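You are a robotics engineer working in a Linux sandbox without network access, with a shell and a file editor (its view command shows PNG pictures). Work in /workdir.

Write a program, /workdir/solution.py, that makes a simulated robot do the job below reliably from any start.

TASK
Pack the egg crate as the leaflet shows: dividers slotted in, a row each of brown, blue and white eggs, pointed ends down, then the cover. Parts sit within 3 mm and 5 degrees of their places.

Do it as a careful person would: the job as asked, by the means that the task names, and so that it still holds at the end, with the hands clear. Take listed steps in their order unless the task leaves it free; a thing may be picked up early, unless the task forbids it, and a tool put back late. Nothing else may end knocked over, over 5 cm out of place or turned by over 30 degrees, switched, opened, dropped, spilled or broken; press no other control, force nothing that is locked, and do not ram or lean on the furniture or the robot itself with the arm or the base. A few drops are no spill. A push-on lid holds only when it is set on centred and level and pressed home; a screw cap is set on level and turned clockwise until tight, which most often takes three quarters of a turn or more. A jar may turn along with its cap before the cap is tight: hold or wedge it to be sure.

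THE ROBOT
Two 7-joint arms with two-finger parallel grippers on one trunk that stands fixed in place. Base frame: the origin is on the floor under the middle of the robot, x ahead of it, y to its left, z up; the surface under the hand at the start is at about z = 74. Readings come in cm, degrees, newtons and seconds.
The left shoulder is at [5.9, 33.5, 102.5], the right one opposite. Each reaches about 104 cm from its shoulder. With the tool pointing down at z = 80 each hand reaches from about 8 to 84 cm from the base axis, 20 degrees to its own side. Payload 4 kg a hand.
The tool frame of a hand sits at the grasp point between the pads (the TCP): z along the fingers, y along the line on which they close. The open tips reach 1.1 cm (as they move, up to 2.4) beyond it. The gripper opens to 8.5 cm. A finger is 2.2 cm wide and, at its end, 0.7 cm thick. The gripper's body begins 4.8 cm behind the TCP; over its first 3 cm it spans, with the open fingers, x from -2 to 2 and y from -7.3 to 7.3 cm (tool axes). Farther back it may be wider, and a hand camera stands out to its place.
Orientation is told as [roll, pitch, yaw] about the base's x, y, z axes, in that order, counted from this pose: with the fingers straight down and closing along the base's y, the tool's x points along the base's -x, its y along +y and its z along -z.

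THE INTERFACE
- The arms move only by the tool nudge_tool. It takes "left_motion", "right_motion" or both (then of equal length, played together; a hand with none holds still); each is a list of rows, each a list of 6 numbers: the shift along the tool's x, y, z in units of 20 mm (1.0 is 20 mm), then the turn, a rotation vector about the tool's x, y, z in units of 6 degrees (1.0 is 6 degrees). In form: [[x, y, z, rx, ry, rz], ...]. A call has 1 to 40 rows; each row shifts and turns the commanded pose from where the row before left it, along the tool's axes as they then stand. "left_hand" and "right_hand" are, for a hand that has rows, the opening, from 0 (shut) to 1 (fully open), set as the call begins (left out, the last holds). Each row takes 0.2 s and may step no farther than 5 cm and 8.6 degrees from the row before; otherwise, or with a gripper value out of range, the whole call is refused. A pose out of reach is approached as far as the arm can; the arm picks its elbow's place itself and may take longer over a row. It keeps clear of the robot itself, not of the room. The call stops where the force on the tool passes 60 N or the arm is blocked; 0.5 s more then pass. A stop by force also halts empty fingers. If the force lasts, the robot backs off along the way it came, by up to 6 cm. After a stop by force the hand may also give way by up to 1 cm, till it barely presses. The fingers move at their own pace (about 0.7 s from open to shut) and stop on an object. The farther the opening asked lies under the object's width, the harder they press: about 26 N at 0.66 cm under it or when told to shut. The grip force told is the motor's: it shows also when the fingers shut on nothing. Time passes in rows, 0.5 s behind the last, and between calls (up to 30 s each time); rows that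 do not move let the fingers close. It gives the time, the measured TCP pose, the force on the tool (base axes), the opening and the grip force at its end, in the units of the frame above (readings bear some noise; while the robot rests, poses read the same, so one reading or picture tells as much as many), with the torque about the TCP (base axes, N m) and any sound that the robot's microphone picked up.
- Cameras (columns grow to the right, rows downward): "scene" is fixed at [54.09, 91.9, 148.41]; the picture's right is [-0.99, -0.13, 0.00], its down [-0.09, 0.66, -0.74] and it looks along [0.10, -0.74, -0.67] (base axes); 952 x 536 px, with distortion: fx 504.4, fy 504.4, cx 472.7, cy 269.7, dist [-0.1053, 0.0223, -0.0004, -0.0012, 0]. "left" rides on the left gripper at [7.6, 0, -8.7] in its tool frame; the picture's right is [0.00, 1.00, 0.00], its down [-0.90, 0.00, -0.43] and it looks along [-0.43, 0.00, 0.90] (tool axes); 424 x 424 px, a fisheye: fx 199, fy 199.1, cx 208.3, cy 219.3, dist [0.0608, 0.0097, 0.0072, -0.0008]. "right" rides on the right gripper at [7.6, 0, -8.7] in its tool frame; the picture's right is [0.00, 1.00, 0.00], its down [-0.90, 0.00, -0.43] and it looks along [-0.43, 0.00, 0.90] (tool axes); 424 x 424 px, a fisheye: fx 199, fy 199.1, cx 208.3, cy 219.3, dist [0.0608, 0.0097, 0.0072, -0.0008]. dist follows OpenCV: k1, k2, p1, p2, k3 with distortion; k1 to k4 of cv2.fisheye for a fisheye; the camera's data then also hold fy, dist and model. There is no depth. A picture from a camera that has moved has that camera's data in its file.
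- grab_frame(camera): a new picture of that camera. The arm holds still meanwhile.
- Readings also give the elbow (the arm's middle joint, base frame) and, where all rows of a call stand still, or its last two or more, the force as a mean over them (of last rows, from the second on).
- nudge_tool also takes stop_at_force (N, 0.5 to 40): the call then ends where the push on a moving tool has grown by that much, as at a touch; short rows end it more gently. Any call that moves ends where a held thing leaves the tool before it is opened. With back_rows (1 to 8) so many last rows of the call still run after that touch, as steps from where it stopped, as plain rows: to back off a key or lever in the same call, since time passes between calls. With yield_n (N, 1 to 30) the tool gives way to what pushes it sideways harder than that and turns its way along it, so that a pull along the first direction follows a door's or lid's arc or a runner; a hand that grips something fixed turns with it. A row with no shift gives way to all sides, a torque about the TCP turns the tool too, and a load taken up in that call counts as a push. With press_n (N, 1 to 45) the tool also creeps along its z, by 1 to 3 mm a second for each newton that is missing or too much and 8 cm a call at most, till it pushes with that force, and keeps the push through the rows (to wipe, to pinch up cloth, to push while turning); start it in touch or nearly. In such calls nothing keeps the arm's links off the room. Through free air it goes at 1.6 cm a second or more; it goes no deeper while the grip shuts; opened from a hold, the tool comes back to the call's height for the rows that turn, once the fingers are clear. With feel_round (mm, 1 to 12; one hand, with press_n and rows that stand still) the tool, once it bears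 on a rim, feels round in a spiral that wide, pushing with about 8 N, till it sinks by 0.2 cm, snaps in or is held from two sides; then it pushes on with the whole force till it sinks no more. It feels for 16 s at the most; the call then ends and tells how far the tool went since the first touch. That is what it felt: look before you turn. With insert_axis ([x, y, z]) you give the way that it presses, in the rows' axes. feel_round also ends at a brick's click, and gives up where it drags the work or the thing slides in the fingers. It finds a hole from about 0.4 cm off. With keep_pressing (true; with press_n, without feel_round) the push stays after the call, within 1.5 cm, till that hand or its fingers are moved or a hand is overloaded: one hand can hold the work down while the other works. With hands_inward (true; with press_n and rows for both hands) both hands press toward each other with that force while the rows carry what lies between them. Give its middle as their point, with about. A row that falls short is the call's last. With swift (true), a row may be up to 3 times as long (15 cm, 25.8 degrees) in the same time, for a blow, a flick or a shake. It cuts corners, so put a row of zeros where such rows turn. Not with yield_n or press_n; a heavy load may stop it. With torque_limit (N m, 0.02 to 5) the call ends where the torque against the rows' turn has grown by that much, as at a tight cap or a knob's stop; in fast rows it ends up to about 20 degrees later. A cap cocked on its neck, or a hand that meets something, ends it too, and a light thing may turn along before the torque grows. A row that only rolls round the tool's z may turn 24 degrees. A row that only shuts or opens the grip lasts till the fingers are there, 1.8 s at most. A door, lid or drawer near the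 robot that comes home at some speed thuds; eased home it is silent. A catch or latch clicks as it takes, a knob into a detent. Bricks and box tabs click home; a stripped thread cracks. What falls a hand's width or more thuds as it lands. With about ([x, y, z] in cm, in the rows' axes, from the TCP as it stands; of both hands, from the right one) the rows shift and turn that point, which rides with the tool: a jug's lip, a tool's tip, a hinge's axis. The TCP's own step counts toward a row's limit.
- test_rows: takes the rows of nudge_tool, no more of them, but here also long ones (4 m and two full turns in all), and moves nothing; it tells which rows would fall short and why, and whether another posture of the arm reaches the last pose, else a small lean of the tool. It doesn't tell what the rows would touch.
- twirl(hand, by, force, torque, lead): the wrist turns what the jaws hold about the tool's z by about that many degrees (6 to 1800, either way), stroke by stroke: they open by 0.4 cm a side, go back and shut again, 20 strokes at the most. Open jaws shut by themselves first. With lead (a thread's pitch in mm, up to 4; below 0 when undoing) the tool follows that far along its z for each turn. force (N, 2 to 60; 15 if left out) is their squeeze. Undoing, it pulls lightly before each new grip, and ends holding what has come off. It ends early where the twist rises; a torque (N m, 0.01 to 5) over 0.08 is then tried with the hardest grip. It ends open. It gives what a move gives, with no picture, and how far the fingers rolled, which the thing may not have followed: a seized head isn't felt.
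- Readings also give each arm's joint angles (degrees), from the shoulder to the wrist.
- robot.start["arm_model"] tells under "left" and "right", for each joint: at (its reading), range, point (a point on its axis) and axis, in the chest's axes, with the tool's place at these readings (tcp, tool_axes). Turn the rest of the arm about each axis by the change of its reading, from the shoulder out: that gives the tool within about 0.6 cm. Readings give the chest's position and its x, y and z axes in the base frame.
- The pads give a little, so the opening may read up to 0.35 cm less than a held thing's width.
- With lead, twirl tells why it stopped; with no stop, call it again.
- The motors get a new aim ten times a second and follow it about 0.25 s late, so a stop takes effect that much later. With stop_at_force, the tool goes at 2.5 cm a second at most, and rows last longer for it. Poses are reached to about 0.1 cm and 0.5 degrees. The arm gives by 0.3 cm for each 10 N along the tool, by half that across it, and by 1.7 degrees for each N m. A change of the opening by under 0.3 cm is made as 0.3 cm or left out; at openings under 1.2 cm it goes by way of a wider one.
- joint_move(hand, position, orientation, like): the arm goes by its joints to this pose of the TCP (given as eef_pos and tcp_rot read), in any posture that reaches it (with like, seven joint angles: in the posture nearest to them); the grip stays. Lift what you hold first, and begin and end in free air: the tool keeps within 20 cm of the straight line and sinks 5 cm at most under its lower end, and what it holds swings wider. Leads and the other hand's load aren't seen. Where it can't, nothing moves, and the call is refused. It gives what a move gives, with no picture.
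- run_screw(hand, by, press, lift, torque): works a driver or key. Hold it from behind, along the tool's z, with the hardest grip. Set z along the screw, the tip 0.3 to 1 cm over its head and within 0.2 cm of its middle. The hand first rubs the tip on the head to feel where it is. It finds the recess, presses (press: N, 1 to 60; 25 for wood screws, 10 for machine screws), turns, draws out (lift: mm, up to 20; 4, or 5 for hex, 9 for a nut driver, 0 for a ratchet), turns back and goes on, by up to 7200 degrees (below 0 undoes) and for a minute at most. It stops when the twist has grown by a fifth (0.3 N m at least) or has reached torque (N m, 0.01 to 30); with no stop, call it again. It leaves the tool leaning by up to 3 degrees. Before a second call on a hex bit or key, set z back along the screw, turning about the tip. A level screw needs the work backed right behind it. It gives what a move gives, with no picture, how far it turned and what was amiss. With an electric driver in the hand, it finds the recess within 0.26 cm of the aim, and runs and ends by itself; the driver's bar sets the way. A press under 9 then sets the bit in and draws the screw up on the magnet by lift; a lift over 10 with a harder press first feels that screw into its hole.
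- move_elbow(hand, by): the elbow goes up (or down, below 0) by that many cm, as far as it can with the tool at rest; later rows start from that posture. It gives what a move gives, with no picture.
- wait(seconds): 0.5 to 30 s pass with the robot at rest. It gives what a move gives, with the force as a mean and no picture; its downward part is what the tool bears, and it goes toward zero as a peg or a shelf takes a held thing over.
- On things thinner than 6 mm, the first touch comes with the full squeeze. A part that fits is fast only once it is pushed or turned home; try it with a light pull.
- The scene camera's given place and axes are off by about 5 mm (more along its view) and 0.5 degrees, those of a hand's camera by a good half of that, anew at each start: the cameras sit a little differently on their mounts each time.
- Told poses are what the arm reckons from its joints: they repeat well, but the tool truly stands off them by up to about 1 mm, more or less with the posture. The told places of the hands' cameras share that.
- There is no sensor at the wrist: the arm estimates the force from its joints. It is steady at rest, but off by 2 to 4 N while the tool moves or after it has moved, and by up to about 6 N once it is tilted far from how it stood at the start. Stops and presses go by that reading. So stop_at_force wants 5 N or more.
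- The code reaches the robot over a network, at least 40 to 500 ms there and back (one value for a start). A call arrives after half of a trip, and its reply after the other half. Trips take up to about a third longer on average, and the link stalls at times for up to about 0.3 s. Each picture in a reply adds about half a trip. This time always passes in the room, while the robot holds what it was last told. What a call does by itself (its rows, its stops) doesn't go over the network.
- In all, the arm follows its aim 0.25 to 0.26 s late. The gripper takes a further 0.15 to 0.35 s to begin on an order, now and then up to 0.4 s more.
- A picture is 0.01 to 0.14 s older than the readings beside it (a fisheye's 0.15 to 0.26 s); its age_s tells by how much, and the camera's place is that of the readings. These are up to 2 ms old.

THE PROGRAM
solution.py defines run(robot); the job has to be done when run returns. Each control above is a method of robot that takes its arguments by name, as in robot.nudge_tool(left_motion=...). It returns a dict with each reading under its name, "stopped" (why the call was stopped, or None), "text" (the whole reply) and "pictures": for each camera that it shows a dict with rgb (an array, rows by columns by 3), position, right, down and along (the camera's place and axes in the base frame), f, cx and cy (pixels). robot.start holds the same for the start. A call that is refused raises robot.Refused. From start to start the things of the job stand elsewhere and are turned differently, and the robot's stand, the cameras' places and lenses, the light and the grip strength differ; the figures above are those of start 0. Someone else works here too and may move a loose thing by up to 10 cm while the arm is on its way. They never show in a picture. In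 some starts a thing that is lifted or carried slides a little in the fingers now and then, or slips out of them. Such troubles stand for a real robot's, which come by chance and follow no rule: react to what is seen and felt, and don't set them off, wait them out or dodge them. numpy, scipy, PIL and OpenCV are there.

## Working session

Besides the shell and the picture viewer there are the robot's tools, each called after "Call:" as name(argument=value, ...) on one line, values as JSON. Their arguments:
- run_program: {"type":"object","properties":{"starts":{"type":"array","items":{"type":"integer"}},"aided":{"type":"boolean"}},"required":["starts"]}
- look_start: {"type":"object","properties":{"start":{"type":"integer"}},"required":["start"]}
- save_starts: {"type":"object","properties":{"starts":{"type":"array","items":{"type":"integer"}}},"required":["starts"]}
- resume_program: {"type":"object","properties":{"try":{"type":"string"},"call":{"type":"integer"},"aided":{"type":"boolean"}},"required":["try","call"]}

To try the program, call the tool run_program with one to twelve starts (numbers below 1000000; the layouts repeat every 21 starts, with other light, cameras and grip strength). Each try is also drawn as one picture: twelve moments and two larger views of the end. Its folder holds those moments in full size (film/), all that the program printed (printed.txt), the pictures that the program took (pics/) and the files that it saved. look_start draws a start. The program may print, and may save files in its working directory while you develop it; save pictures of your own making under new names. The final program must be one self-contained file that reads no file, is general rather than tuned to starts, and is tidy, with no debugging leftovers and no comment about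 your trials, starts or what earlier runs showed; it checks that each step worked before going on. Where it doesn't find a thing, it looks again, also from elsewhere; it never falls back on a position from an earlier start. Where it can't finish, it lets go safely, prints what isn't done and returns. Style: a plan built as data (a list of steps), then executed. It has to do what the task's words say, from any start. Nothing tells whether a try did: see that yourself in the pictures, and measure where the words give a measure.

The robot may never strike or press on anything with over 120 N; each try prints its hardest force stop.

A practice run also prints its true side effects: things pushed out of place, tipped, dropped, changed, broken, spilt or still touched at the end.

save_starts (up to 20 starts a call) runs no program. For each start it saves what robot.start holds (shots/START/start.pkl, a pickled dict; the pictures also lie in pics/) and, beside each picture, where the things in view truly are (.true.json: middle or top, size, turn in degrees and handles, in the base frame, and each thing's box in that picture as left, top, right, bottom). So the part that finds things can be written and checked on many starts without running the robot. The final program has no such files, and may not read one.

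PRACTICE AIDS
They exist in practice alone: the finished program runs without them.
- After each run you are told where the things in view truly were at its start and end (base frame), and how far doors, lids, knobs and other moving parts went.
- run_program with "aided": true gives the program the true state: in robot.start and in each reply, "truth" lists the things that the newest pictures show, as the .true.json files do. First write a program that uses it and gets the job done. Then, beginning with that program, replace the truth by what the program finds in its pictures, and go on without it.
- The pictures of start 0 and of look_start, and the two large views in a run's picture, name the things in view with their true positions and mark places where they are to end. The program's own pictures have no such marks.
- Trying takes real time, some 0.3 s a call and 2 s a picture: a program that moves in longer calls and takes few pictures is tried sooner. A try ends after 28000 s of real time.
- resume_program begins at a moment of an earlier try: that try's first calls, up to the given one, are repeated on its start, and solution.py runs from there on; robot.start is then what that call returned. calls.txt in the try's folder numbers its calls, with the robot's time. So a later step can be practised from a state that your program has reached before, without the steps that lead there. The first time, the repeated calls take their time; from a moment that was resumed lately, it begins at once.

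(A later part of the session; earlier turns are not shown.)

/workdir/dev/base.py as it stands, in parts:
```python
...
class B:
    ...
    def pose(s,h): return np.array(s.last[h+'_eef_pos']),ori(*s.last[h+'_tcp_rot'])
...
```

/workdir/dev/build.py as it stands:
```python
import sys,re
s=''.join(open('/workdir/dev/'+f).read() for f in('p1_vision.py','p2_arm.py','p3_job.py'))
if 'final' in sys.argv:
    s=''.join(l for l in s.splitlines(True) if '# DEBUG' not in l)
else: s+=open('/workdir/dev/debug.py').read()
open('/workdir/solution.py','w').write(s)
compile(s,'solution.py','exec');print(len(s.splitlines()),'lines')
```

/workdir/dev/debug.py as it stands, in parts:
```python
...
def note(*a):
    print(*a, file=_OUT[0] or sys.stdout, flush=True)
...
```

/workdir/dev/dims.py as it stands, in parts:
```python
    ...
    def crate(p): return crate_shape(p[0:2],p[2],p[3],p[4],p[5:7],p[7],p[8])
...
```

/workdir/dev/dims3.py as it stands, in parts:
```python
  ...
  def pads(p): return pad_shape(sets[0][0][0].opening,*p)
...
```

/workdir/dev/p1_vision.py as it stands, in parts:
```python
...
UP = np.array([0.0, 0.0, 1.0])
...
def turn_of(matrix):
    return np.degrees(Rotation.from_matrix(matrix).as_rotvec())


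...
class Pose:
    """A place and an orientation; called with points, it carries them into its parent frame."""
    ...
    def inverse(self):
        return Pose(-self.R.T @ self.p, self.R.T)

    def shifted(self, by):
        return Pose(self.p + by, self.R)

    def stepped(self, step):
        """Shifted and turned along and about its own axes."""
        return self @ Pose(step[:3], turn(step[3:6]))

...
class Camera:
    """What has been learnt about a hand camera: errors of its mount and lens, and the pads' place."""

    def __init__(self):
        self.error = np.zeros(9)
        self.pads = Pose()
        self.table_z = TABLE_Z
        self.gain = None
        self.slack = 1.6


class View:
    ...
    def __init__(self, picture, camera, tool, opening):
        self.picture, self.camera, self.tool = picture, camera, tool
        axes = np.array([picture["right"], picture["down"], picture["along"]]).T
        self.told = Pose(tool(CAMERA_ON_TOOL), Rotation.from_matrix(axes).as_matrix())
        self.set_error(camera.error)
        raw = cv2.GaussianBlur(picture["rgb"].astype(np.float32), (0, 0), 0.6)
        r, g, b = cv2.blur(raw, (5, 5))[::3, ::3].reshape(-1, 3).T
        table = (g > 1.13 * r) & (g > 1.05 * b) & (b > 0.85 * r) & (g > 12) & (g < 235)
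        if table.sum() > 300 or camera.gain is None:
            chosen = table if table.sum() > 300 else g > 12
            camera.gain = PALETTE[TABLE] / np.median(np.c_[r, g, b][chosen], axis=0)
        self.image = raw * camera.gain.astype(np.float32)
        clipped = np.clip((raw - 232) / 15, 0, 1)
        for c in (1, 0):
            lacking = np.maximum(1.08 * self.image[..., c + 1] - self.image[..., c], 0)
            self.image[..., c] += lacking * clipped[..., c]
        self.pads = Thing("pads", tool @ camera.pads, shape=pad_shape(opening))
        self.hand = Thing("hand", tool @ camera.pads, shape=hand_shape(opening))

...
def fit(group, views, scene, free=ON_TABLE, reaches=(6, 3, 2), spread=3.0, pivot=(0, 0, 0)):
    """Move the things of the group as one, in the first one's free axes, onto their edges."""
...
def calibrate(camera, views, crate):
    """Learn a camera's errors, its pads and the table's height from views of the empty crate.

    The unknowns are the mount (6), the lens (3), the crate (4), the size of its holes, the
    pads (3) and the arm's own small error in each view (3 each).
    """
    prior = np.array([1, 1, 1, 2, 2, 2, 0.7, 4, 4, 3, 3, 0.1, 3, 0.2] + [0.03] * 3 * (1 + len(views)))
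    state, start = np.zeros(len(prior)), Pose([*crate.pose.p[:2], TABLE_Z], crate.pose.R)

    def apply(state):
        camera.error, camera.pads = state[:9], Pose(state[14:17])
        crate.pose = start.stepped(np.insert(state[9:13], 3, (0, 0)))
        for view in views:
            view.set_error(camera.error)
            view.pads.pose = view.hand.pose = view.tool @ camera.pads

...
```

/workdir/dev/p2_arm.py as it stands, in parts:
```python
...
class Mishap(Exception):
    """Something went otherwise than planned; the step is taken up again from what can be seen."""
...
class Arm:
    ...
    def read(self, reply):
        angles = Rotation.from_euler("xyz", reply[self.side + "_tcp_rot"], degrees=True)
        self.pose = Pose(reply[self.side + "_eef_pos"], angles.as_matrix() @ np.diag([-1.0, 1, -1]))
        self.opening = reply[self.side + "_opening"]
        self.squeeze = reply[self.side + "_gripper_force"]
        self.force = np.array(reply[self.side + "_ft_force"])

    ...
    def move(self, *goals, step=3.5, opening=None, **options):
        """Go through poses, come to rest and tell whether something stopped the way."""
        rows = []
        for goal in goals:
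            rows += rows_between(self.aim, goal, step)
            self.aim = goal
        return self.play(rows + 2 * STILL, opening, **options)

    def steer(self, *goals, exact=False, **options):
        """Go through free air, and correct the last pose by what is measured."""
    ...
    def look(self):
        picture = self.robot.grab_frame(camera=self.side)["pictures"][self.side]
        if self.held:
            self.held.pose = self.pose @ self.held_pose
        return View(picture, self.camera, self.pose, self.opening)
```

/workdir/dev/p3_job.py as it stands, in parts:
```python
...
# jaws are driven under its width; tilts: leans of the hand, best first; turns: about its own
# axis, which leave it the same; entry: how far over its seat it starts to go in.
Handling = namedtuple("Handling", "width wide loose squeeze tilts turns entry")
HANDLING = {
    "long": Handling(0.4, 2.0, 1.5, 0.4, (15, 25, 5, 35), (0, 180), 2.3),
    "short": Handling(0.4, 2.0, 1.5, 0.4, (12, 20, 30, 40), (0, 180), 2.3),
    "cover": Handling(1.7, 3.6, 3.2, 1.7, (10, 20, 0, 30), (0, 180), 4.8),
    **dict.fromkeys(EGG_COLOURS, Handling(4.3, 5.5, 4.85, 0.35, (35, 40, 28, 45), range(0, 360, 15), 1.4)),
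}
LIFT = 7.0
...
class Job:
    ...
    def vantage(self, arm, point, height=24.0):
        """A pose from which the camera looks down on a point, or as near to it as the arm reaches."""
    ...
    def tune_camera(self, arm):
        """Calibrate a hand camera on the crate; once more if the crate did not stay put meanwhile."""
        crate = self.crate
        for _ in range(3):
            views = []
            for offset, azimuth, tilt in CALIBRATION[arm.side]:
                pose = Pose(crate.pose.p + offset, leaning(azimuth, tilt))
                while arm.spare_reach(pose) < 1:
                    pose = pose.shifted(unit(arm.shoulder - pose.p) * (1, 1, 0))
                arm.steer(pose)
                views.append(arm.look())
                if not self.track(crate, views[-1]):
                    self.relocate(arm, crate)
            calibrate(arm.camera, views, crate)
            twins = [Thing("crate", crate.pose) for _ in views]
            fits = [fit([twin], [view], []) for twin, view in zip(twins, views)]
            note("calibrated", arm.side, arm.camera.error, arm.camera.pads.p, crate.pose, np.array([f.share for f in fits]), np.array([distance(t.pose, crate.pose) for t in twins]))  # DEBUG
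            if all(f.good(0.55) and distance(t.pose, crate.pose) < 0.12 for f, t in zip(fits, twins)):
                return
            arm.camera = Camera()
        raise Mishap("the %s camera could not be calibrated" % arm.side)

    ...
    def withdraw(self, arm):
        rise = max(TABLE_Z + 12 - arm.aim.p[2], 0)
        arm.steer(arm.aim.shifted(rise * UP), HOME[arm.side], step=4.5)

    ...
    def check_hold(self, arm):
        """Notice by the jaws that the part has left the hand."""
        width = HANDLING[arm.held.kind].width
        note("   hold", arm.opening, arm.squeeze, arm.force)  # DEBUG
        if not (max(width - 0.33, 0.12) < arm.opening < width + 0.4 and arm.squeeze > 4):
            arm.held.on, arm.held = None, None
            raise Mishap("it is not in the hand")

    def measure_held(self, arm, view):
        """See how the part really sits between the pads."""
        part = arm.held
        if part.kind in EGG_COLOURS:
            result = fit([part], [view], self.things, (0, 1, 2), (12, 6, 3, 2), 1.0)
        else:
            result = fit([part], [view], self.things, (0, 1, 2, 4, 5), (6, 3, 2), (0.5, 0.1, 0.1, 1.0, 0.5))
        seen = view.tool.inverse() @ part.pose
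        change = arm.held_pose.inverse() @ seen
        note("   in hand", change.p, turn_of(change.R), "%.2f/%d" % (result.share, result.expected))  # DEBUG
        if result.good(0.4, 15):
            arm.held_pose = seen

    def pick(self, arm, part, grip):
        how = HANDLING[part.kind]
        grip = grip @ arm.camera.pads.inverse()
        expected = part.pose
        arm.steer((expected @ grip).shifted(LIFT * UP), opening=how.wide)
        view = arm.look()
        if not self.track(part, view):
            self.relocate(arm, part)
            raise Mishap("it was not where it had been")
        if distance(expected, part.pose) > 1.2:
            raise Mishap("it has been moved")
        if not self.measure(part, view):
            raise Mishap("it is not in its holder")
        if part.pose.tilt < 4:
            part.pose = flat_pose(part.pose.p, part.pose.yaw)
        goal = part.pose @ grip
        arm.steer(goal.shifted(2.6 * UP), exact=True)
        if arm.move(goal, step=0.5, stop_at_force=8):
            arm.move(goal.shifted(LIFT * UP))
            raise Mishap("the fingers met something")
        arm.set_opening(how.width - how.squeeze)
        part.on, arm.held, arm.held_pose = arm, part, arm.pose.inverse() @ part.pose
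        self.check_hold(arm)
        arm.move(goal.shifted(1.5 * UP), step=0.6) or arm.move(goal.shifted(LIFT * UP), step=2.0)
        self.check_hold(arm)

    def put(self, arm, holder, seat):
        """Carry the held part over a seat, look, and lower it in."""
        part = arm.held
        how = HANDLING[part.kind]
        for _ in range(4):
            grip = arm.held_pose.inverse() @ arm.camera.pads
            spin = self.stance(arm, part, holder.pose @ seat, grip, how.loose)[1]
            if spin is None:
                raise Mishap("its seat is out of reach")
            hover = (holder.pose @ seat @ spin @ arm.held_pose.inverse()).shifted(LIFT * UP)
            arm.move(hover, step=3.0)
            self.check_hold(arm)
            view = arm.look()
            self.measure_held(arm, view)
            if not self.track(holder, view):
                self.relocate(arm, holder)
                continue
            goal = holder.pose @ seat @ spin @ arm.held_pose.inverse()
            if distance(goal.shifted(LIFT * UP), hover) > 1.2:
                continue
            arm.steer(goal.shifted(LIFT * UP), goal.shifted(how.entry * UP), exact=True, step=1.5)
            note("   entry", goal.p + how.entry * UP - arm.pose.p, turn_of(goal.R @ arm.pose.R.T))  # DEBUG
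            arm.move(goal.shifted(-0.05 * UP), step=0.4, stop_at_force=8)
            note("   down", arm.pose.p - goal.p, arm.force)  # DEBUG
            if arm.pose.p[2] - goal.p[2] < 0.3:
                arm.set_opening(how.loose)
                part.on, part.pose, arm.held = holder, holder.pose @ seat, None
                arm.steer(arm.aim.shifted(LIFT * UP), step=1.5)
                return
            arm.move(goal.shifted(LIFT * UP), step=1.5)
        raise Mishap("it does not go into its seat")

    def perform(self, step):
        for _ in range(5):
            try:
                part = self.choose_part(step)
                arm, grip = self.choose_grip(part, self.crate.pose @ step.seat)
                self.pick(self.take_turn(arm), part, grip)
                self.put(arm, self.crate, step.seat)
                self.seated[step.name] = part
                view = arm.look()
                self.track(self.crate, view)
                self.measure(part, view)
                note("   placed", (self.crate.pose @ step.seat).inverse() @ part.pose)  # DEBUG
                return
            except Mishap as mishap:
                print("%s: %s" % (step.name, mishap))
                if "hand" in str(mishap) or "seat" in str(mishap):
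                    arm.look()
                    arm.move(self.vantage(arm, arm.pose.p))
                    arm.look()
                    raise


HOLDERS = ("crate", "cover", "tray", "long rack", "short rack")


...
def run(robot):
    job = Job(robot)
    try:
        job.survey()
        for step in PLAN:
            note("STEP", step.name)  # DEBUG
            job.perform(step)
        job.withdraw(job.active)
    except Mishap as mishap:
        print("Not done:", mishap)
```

```bash
cd /workdir && python3 - <<'E'
s=open('dev/p1_vision.py').read()
s=s.replace('''errors of its mount and lens, and the pads' place."""''','''errors of its mount and lens, and the table's look."""''')
s=s.replace("        self.pads = Pose()\n","")
s=s.replace("tool @ camera.pads, shape","tool, shape")
s=s.replace("camera.error, camera.pads = state[:9], Pose(state[14:17])","camera.error = state[:9]")
s=s.replace("view.pads.pose = view.hand.pose = view.tool @ camera.pads","view.pads.pose = view.tool @ Pose(state[14:17])")
s=s.replace("Learn a camera's errors, its pads and the table's height from views of the empty crate.","Learn a camera's errors and the table's height from views of the pads and the empty crate.")
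open('dev/p1_vision.py','w').write(s)
s=open('dev/p3_job.py').read()
s=s.replace("arm.camera.error, arm.camera.pads.p,","arm.camera.error,")
s=s.replace("        grip = grip @ arm.camera.pads.inverse()\n","")
s=s.replace("arm.held_pose.inverse() @ arm.camera.pads","arm.held_pose.inverse()")
s=s.replace("Handling(4.3, 5.5, 4.85, 0.35,","Handling(4.3, 5.5, 4.85, 0.48,")
s=s.replace("max(width - 0.33, 0.12) < arm.opening < width + 0.4 and arm.squeeze > 4","max(width - 0.33, 0.12) < arm.opening < width + 0.4 and arm.squeeze > 1.5")
s=s.replace('''# axis, which leave it the same; entry: how far over its seat it starts to go in.
Handling = namedtuple("Handling", "width wide loose squeeze tilts turns entry")
HANDLING = {
    "long": Handling(0.4, 2.0, 1.5, 0.4, (15, 25, 5, 35), (0, 180), 2.3),
    "short": Handling(0.4, 2.0, 1.5, 0.4, (12, 20, 30, 40), (0, 180), 2.3),
    "cover": Handling(1.7, 3.6, 3.2, 1.7, (10, 20, 0, 30), (0, 180), 4.8),
''','''# axis, which leave it the same; way_in: its poses on the way into its seat, as (ahead, up, pitch).
# A divider dips its far end into the slot first, which leaves the other end more room.
Handling = namedtuple("Handling", "width wide loose squeeze tilts turns way_in")
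HANDLING = {
    "long": Handling(0.4, 2.0, 1.5, 0.4, (15, 25, 5, 35), (0, 180),
                     ((-0.15, 2.7, 2.5), (-0.15, 1.65, 2.5), (0.08, 1.65, 2.5), (0.08, 1.1, 0))),
    "short": Handling(0.4, 2.0, 1.5, 0.4, (12, 20, 30, 40), (0, 180),
                      ((-0.15, 2.7, 3), (-0.15, 1.65, 3), (0.08, 1.65, 3), (0.05, 1.1, 0))),
    "cover": Handling(1.7, 3.6, 3.2, 1.7, (10, 20, 0, 30), (0, 180), ((0, 1.8, 0),)),
''')
s=s.replace("range(0, 360, 15), 1.4)),","range(0, 360, 15),\n                                          ((0, 1.6, 0),))),")
s=s.replace('''            arm.steer(goal.shifted(LIFT * UP), goal.shifted(how.entry * UP), exact=True, step=1.5)
            note("   entry", goal.p + how.entry * UP - arm.pose.p, turn_of(goal.R @ arm.pose.R.T))  # DEBUG
            arm.move(goal.shifted(-0.05 * UP), step=0.4, stop_at_force=8)
''','''            way = [(holder.pose @ seat @ spin).stepped([ahead, 0, up, 0, pitch, 0]) @ arm.held_pose.inverse()
                   for ahead, up, pitch in how.way_in]
            arm.steer(goal.shifted(LIFT * UP), way[0], exact=True, step=1.5)
            note("   entry", way[0].p - arm.pose.p, turn_of(way[0].R @ arm.pose.R.T))  # DEBUG
            arm.move(*way[1:], goal.shifted(-0.05 * UP), step=0.3, stop_at_force=8)
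''')
s=s.replace('''            result = fit([part], [view], self.things, (0, 1, 2), (12, 6, 3, 2), 1.0)
''','''            height = part.pose.p[2]
            result = fit([part], [view], self.things, (0, 1, 2), (8, 4, 3, 2), 0.5)
            note("   egg z", "%.2f" % (part.pose.p[2] - height))  # DEBUG
''')
s=s.replace('''                if "hand" in str(mishap) or "seat" in str(mishap):
                    arm.look()
                    arm.move(self.vantage(arm, arm.pose.p))
                    arm.look()
                    raise
''','''                if "hand" in str(mishap) or "seat" in str(mishap):
                    arm.look()
                    arm.move(arm.pose.shifted(8 * UP))
                    arm.look()
                    arm.move(self.vantage(arm, arm.pose.p))
                    arm.look()
                    raise
        raise Mishap("gave up")
''')
s=s.replace('''        job.withdraw(job.active)
''','''        job.active.steer(job.vantage(job.active, job.crate.pose.p - (6, 0, 0), 16))
        job.active.look()
        job.withdraw(job.active)
''')
open('dev/p3_job.py','w').write(s)
E
python3 dev/build.py
```

```text
1190 lines
```

Call:
run_program(starts=[1,2,3,11,14,16], aided=true)

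```text
start 1: the program ran to its end; ended at 570 s after 320 calls; force stops 0; side effects: none; picture: runs/009_start1/film.png
truly, at the start (base frame, cm): egg crate middle [72.5, 17.6, 75.7], turned -93.0 degrees; long divider middle [50.4, 41.5, 75.7], turned -74.0 degrees; long divider middle [53.7, 42.4, 75.7], turned -74.0 degrees; short divider middle [47.8, 1.2, 75.7], turned -101.0 degrees; short divider middle [51.2, 0.6, 75.7], turned -101.0 degrees; short divider middle [54.5, -0.1, 75.7], turned -101.0 degrees; white egg middle [70.3, -23.7, 77.4], turned -88.0 degrees; white egg middle [63.2, -4.7, 77.4], turned -88.0 degrees; white egg middle [76.4, -17.1, 77.4], turned -88.0 degrees; white egg middle [69.8, -10.9, 77.4], turned -88.0 degrees; blue egg middle [63.6, -17.5, 77.4], turned -88.0 degrees; blue egg middle [76.7, -23.5, 77.4], turned -88.0 degrees; blue egg middle [69.6, -4.5, 77.4], turned -88.0 degrees; blue egg middle [76.2, -10.7, 77.4], turned -88.0 degrees; brown egg middle [70.0, -17.3, 77.4], turned -88.0 degrees; brown egg middle [63.4, -11.1, 77.4], turned -88.0 degrees
truly, at the end (base frame, cm): egg crate middle [72.9, 17.6, 75.7], turned -93.0 degrees; long divider middle [70.1, 17.7, 76.5], turned -93.0 degrees; long divider middle [75.7, 17.4, 76.5], turned -93.0 degrees; short divider middle [73.2, 23.1, 76.5], turned -3.0 degrees; short divider middle [72.9, 17.6, 76.5], turned -3.0 degrees; short divider middle [72.6, 12.0, 76.5], turned -3.0 degrees; white egg middle [66.9, 9.5, 77.4], turned -59.0 degrees; white egg middle [67.8, 26.3, 77.4], turned -104.0 degrees; white egg middle [67.2, 15.1, 77.4], turned -59.0 degrees; white egg middle [67.5, 20.7, 77.4], turned -59.0 degrees; blue egg middle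 [72.8, 14.8, 77.4], turned -59.0 degrees; blue egg middle [72.5, 9.2, 77.4], turned -80.0 degrees; blue egg middle [73.4, 26.0, 77.4], turned -104.0 degrees; blue egg middle [73.1, 20.4, 77.4], turned -104.0 degrees; brown egg middle [78.4, 14.5, 77.4], turned -2.0 degrees; brown egg middle [78.7, 20.1, 77.4], turned -82.0 degrees

start 2: the program ran to its end; ended at 160 s after 77 calls; force stops 0; side effects: crate long is still touched; picture: runs/009_start2/film.png
truly, at the start (base frame, cm): egg crate middle [68.5, 13.3, 75.7], turned -90.0 degrees; long divider middle [48.7, 31.8, 75.7], turned -67.0 degrees; long divider middle [51.8, 33.1, 75.7], turned -67.0 degrees; short divider middle [45.5, -9.0, 75.7], turned -93.0 degrees; short divider middle [48.9, -9.2, 75.7], turned -93.0 degrees; short divider middle [52.3, -9.4, 75.7], turned -93.0 degrees; white egg middle [70.3, -28.6, 77.4], turned -92.0 degrees; white egg middle [64.7, -9.1, 77.4], turned -92.0 degrees; white egg middle [77.0, -22.4, 77.4], turned -92.0 degrees; white egg middle [70.8, -15.8, 77.4], turned -92.0 degrees; blue egg middle [64.2, -21.9, 77.4], turned -92.0 degrees; blue egg middle [76.7, -28.8, 77.4], turned -92.0 degrees; blue egg middle [71.1, -9.4, 77.4], turned -92.0 degrees; blue egg middle [77.2, -16.0, 77.4], turned -92.0 degrees; brown egg middle [70.6, -22.2, 77.4], turned -92.0 degrees; brown egg middle [64.4, -15.5, 77.4], turned -92.0 degrees
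truly, at the end (base frame, cm): egg crate middle [68.5, 13.3, 75.7], turned -90.0 degrees; long divider middle [64.1, 14.5, 94.9], turned -17.0 degrees; long divider middle [71.3, 13.3, 76.5], turned -90.0 degrees; short divider middle [45.5, -9.0, 75.7], turned -93.0 degrees; short divider middle [48.9, -9.2, 75.7], turned -93.0 degrees; short divider middle [52.3, -9.4, 75.7], turned -93.0 degrees; white egg middle [70.3, -28.6, 77.4], turned -92.0 degrees; white egg middle [64.7, -9.1, 77.4], turned -92.0 degrees; white egg middle [77.0, -22.4, 77.4], turned -92.0 degrees; white egg middle [70.8, -15.8, 77.4], turned -92.0 degrees; blue egg middle [64.2, -21.9, 77.4], turned -92.0 degrees; blue egg middle [76.7, -28.8, 77.4], turned -92.0 degrees; blue egg middle [71.1, -9.4, 77.4], turned -92.0 degrees; blue egg middle [77.2, -16.0, 77.4], turned -92.0 degrees; brown egg middle [70.6, -22.2, 77.4], turned -92.0 degrees; brown egg middle [64.4, -15.5, 77.4], turned -92.0 degrees
near long divider: it does not go into its seat
Not done: it does not go into its seat

start 3: the program ran to its end; ended at 600 s after 315 calls; force stops 0; side effects: none; picture: runs/009_start3/film.png
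truly, at the start (base frame, cm): egg crate middle [72.8, 13.6, 75.7], turned -82.0 degrees; long divider middle [49.7, 30.5, 75.7], turned -107.0 degrees; long divider middle [52.9, 29.5, 75.7], turned -107.0 degrees; short divider middle [47.5, -4.9, 75.7], turned -79.0 degrees; short divider middle [50.9, -4.2, 75.7], turned -79.0 degrees; short divider middle [54.2, -3.6, 75.7], turned -79.0 degrees; white egg middle [71.1, -28.1, 77.4], turned -88.0 degrees; white egg middle [63.9, -9.1, 77.4], turned -88.0 degrees; white egg middle [77.3, -21.4, 77.4], turned -88.0 degrees; white egg middle [70.6, -15.3, 77.4], turned -88.0 degrees; blue egg middle [64.5, -21.9, 77.4], turned -88.0 degrees; blue egg middle [77.5, -27.8, 77.4], turned -88.0 degrees; blue egg middle [70.3, -8.9, 77.4], turned -88.0 degrees; blue egg middle [77.0, -15.0, 77.4], turned -88.0 degrees; brown egg middle [70.9, -21.7, 77.4], turned -88.0 degrees; brown egg middle [64.2, -15.5, 77.4], turned -88.0 degrees
truly, at the end (base frame, cm): egg crate middle [73.2, 13.8, 75.7], turned -82.0 degrees; long divider middle [75.9, 14.1, 76.5], turned 98.0 degrees; long divider middle [70.4, 13.4, 76.5], turned 98.0 degrees; short divider middle [73.9, 8.2, 76.5], turned 8.0 degrees; short divider middle [73.2, 13.8, 76.5], turned 8.0 degrees; short divider middle [72.4, 19.3, 76.5], turned 8.0 degrees; white egg middle [68.7, 4.7, 77.4], turned -38.0 degrees; white egg middle [66.6, 21.3, 77.4], turned -87.0 degrees; white egg middle [68.0, 10.3, 77.4], turned -36.0 degrees; white egg middle [67.2, 15.8, 77.4], turned -49.0 degrees; blue egg middle [73.5, 11.0, 77.4], turned -49.0 degrees; blue egg middle [74.2, 5.4, 77.4], turned -70.0 degrees; blue egg middle [72.0, 22.1, 77.4], turned -94.0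 degrees; blue egg middle [72.8, 16.5, 77.4], turned -4.0 degrees; brown egg middle [79.1, 11.7, 77.4], turned -81.0 degrees; brown egg middle [78.3, 17.3, 77.4], turned 19.0 degrees

start 11: the program ran to its end; ended at 90 s after 45 calls; force stops 0; side effects: none; picture: runs/009_start11/film.png
truly, at the start (base frame, cm): egg crate middle [73.0, 12.7, 75.7], turned -86.0 degrees; long divider middle [48.2, 35.3, 75.7], turned -92.0 degrees; long divider middle [51.6, 35.2, 75.7], turned -92.0 degrees; short divider middle [48.3, 0.1, 75.7], turned -109.0 degrees; short divider middle [51.5, -1.0, 75.7], turned -109.0 degrees; short divider middle [54.7, -2.1, 75.7], turned -109.0 degrees; white egg middle [70.6, -28.6, 77.4], turned -95.0 degrees; white egg middle [66.0, -8.9, 77.4], turned -95.0 degrees; white egg middle [77.5, -22.8, 77.4], turned -95.0 degrees; white egg middle [71.8, -15.8, 77.4], turned -95.0 degrees; blue egg middle [64.8, -21.6, 77.4], turned -95.0 degrees; blue egg middle [76.9, -29.2, 77.4], turned -95.0 degrees; blue egg middle [72.4, -9.5, 77.4], turned -95.0 degrees; blue egg middle [78.1, -16.4, 77.4], turned -95.0 degrees; brown egg middle [71.2, -22.2, 77.4], turned -95.0 degrees; brown egg middle [65.4, -15.3, 77.4], turned -95.0 degrees
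truly, at the end (base frame, cm): egg crate middle [73.0, 12.7, 75.7], turned -86.0 degrees; long divider middle [48.2, 35.3, 75.7], turned -92.0 degrees; long divider middle [51.6, 35.2, 75.7], turned -92.0 degrees; short divider middle [48.3, 0.1, 75.7], turned -109.0 degrees; short divider middle [51.5, -1.0, 75.7], turned -109.0 degrees; short divider middle [54.7, -2.1, 75.7], turned -109.0 degrees; white egg middle [70.6, -28.6, 77.4], turned -95.0 degrees; white egg middle [66.0, -8.9, 77.4], turned -95.0 degrees; white egg middle [77.5, -22.8, 77.4], turned -95.0 degrees; white egg middle [71.8, -15.8, 77.4], turned -95.0 degrees; blue egg middle [64.8, -21.6, 77.4], turned -95.0 degrees; blue egg middle [76.9, -29.2, 77.4], turned -95.0 degrees; blue egg middle [72.4, -9.5, 77.4], turned -95.0 degrees; blue egg middle [78.1, -16.4, 77.4], turned -95.0 degrees; brown egg middle [71.2, -22.2, 77.4], turned -95.0 degrees; brown egg middle [65.4, -15.3, 77.4], turned -95.0 degrees
far long divider: the left arm does not get there
far long divider: the left arm does not get there
far long divider: the left arm does not get there
far long divider: the left arm does not get there
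far long divider: the left arm does not get there
Not done: gave up

start 14: the program ran to its end; ended at 583 s after 318 calls; force stops 0; side effects: none; picture: runs/009_start14/film.png
truly, at the start (base frame, cm): egg crate middle [68.4, 15.6, 75.7], turned -86.0 degrees; long divider middle [48.1, 36.8, 75.7], turned -70.0 degrees; long divider middle [51.3, 38.0, 75.7], turned -70.0 degrees; short divider middle [46.7, -12.6, 75.7], turned -80.0 degrees; short divider middle [50.1, -12.0, 75.7], turned -80.0 degrees; short divider middle [53.4, -11.4, 75.7], turned -80.0 degrees; white egg middle [69.0, -25.6, 77.4], turned -88.0 degrees; white egg middle [62.0, -6.6, 77.4], turned -88.0 degrees; white egg middle [75.2, -19.0, 77.4], turned -88.0 degrees; white egg middle [68.6, -12.8, 77.4], turned -88.0 degrees; blue egg middle [62.4, -19.4, 77.4], turned -88.0 degrees; blue egg middle [75.4, -25.4, 77.4], turned -88.0 degrees; blue egg middle [68.4, -6.4, 77.4], turned -88.0 degrees; blue egg middle [75.0, -12.6, 77.4], turned -88.0 degrees; brown egg middle [68.8, -19.2, 77.4], turned -88.0 degrees; brown egg middle [62.2, -13.0, 77.4], turned -88.0 degrees
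truly, at the end (base frame, cm): egg crate middle [68.6, 15.8, 75.7], turned -86.0 degrees; long divider middle [65.8, 15.6, 76.5], turned -86.0 degrees; long divider middle [71.4, 16.1, 76.5], turned -86.0 degrees; short divider middle [69.0, 10.3, 76.5], turned 5.0 degrees; short divider middle [68.5, 15.8, 76.5], turned 4.0 degrees; short divider middle [68.1, 21.4, 76.5], turned 5.0 degrees; white egg middle [63.6, 7.0, 77.4], turned -40.0 degrees; white egg middle [62.3, 23.8, 77.4], turned -97.0 degrees; white egg middle [63.2, 12.6, 77.4], turned -52.0 degrees; white egg middle [62.8, 18.2, 77.4], turned -85.0 degrees; blue egg middle [68.8, 13.0, 77.4], turned -52.0 degrees; blue egg middle [69.2, 7.5, 77.4], turned -73.0 degrees; blue egg middle [67.9, 24.2, 77.4], turned -97.0 degrees; blue egg middle [68.4, 18.6, 77.4], turned -69.0 degrees; brown egg middle [74.4, 13.5, 77.4], turned 5.0 degrees; brown egg middle [73.9, 19.0, 77.4], turned -74.0 degrees

start 16: the program ran to its end; ended at 120 s after 67 calls; force stops 0; side effects: crate long is still touched; picture: runs/009_start16/film.png
truly, at the start (base frame, cm): egg crate middle [69.5, 16.5, 75.7], turned -88.0 degrees; long divider middle [45.4, 33.2, 75.7], turned -90.0 degrees; long divider middle [48.8, 33.2, 75.7], turned -90.0 degrees; short divider middle [46.1, -2.2, 75.7], turned -96.0 degrees; short divider middle [49.5, -2.5, 75.7], turned -96.0 degrees; short divider middle [52.9, -2.9, 75.7], turned -96.0 degrees; white egg middle [68.5, -26.3, 77.4], turned -105.0 degrees; white egg middle [67.1, -6.1, 77.4], turned -105.0 degrees; white egg middle [76.3, -21.7, 77.4], turned -105.0 degrees; white egg middle [71.7, -13.9, 77.4], turned -105.0 degrees; blue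 egg middle [63.9, -18.5, 77.4], turned -105.0 degrees; blue egg middle [74.7, -27.9, 77.4], turned -105.0 degrees; blue egg middle [73.3, -7.8, 77.4], turned -105.0 degrees; blue egg middle [77.9, -15.6, 77.4], turned -105.0 degrees; brown egg middle [70.1, -20.1, 77.4], turned -105.0 degrees; brown egg middle [65.5, -12.3, 77.4], turned -105.0 degrees
truly, at the end (base frame, cm): egg crate middle [69.5, 16.5, 75.7], turned -88.0 degrees; long divider middle [45.4, 33.2, 75.7], turned -90.0 degrees; long divider middle [70.4, 18.5, 94.9], turned -13.0 degrees; short divider middle [46.1, -2.2, 75.7], turned -96.0 degrees; short divider middle [49.5, -2.5, 75.7], turned -96.0 degrees; short divider middle [52.9, -2.9, 75.7], turned -96.0 degrees; white egg middle [68.5, -26.3, 77.4], turned -105.0 degrees; white egg middle [67.1, -6.1, 77.4], turned -105.0 degrees; white egg middle [76.3, -21.7, 77.4], turned -105.0 degrees; white egg middle [71.7, -13.9, 77.4], turned -105.0 degrees; blue egg middle [63.9, -18.5, 77.4], turned -105.0 degrees; blue egg middle [74.7, -27.9, 77.4], turned -105.0 degrees; blue egg middle [73.3, -7.8, 77.4], turned -105.0 degrees; blue egg middle [77.9, -15.6, 77.4], turned -105.0 degrees; brown egg middle [70.1, -20.1, 77.4], turned -105.0 degrees; brown egg middle [65.5, -12.3, 77.4], turned -105.0 degrees
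far long divider: it does not go into its seat
Not done: it does not go into its seat
```

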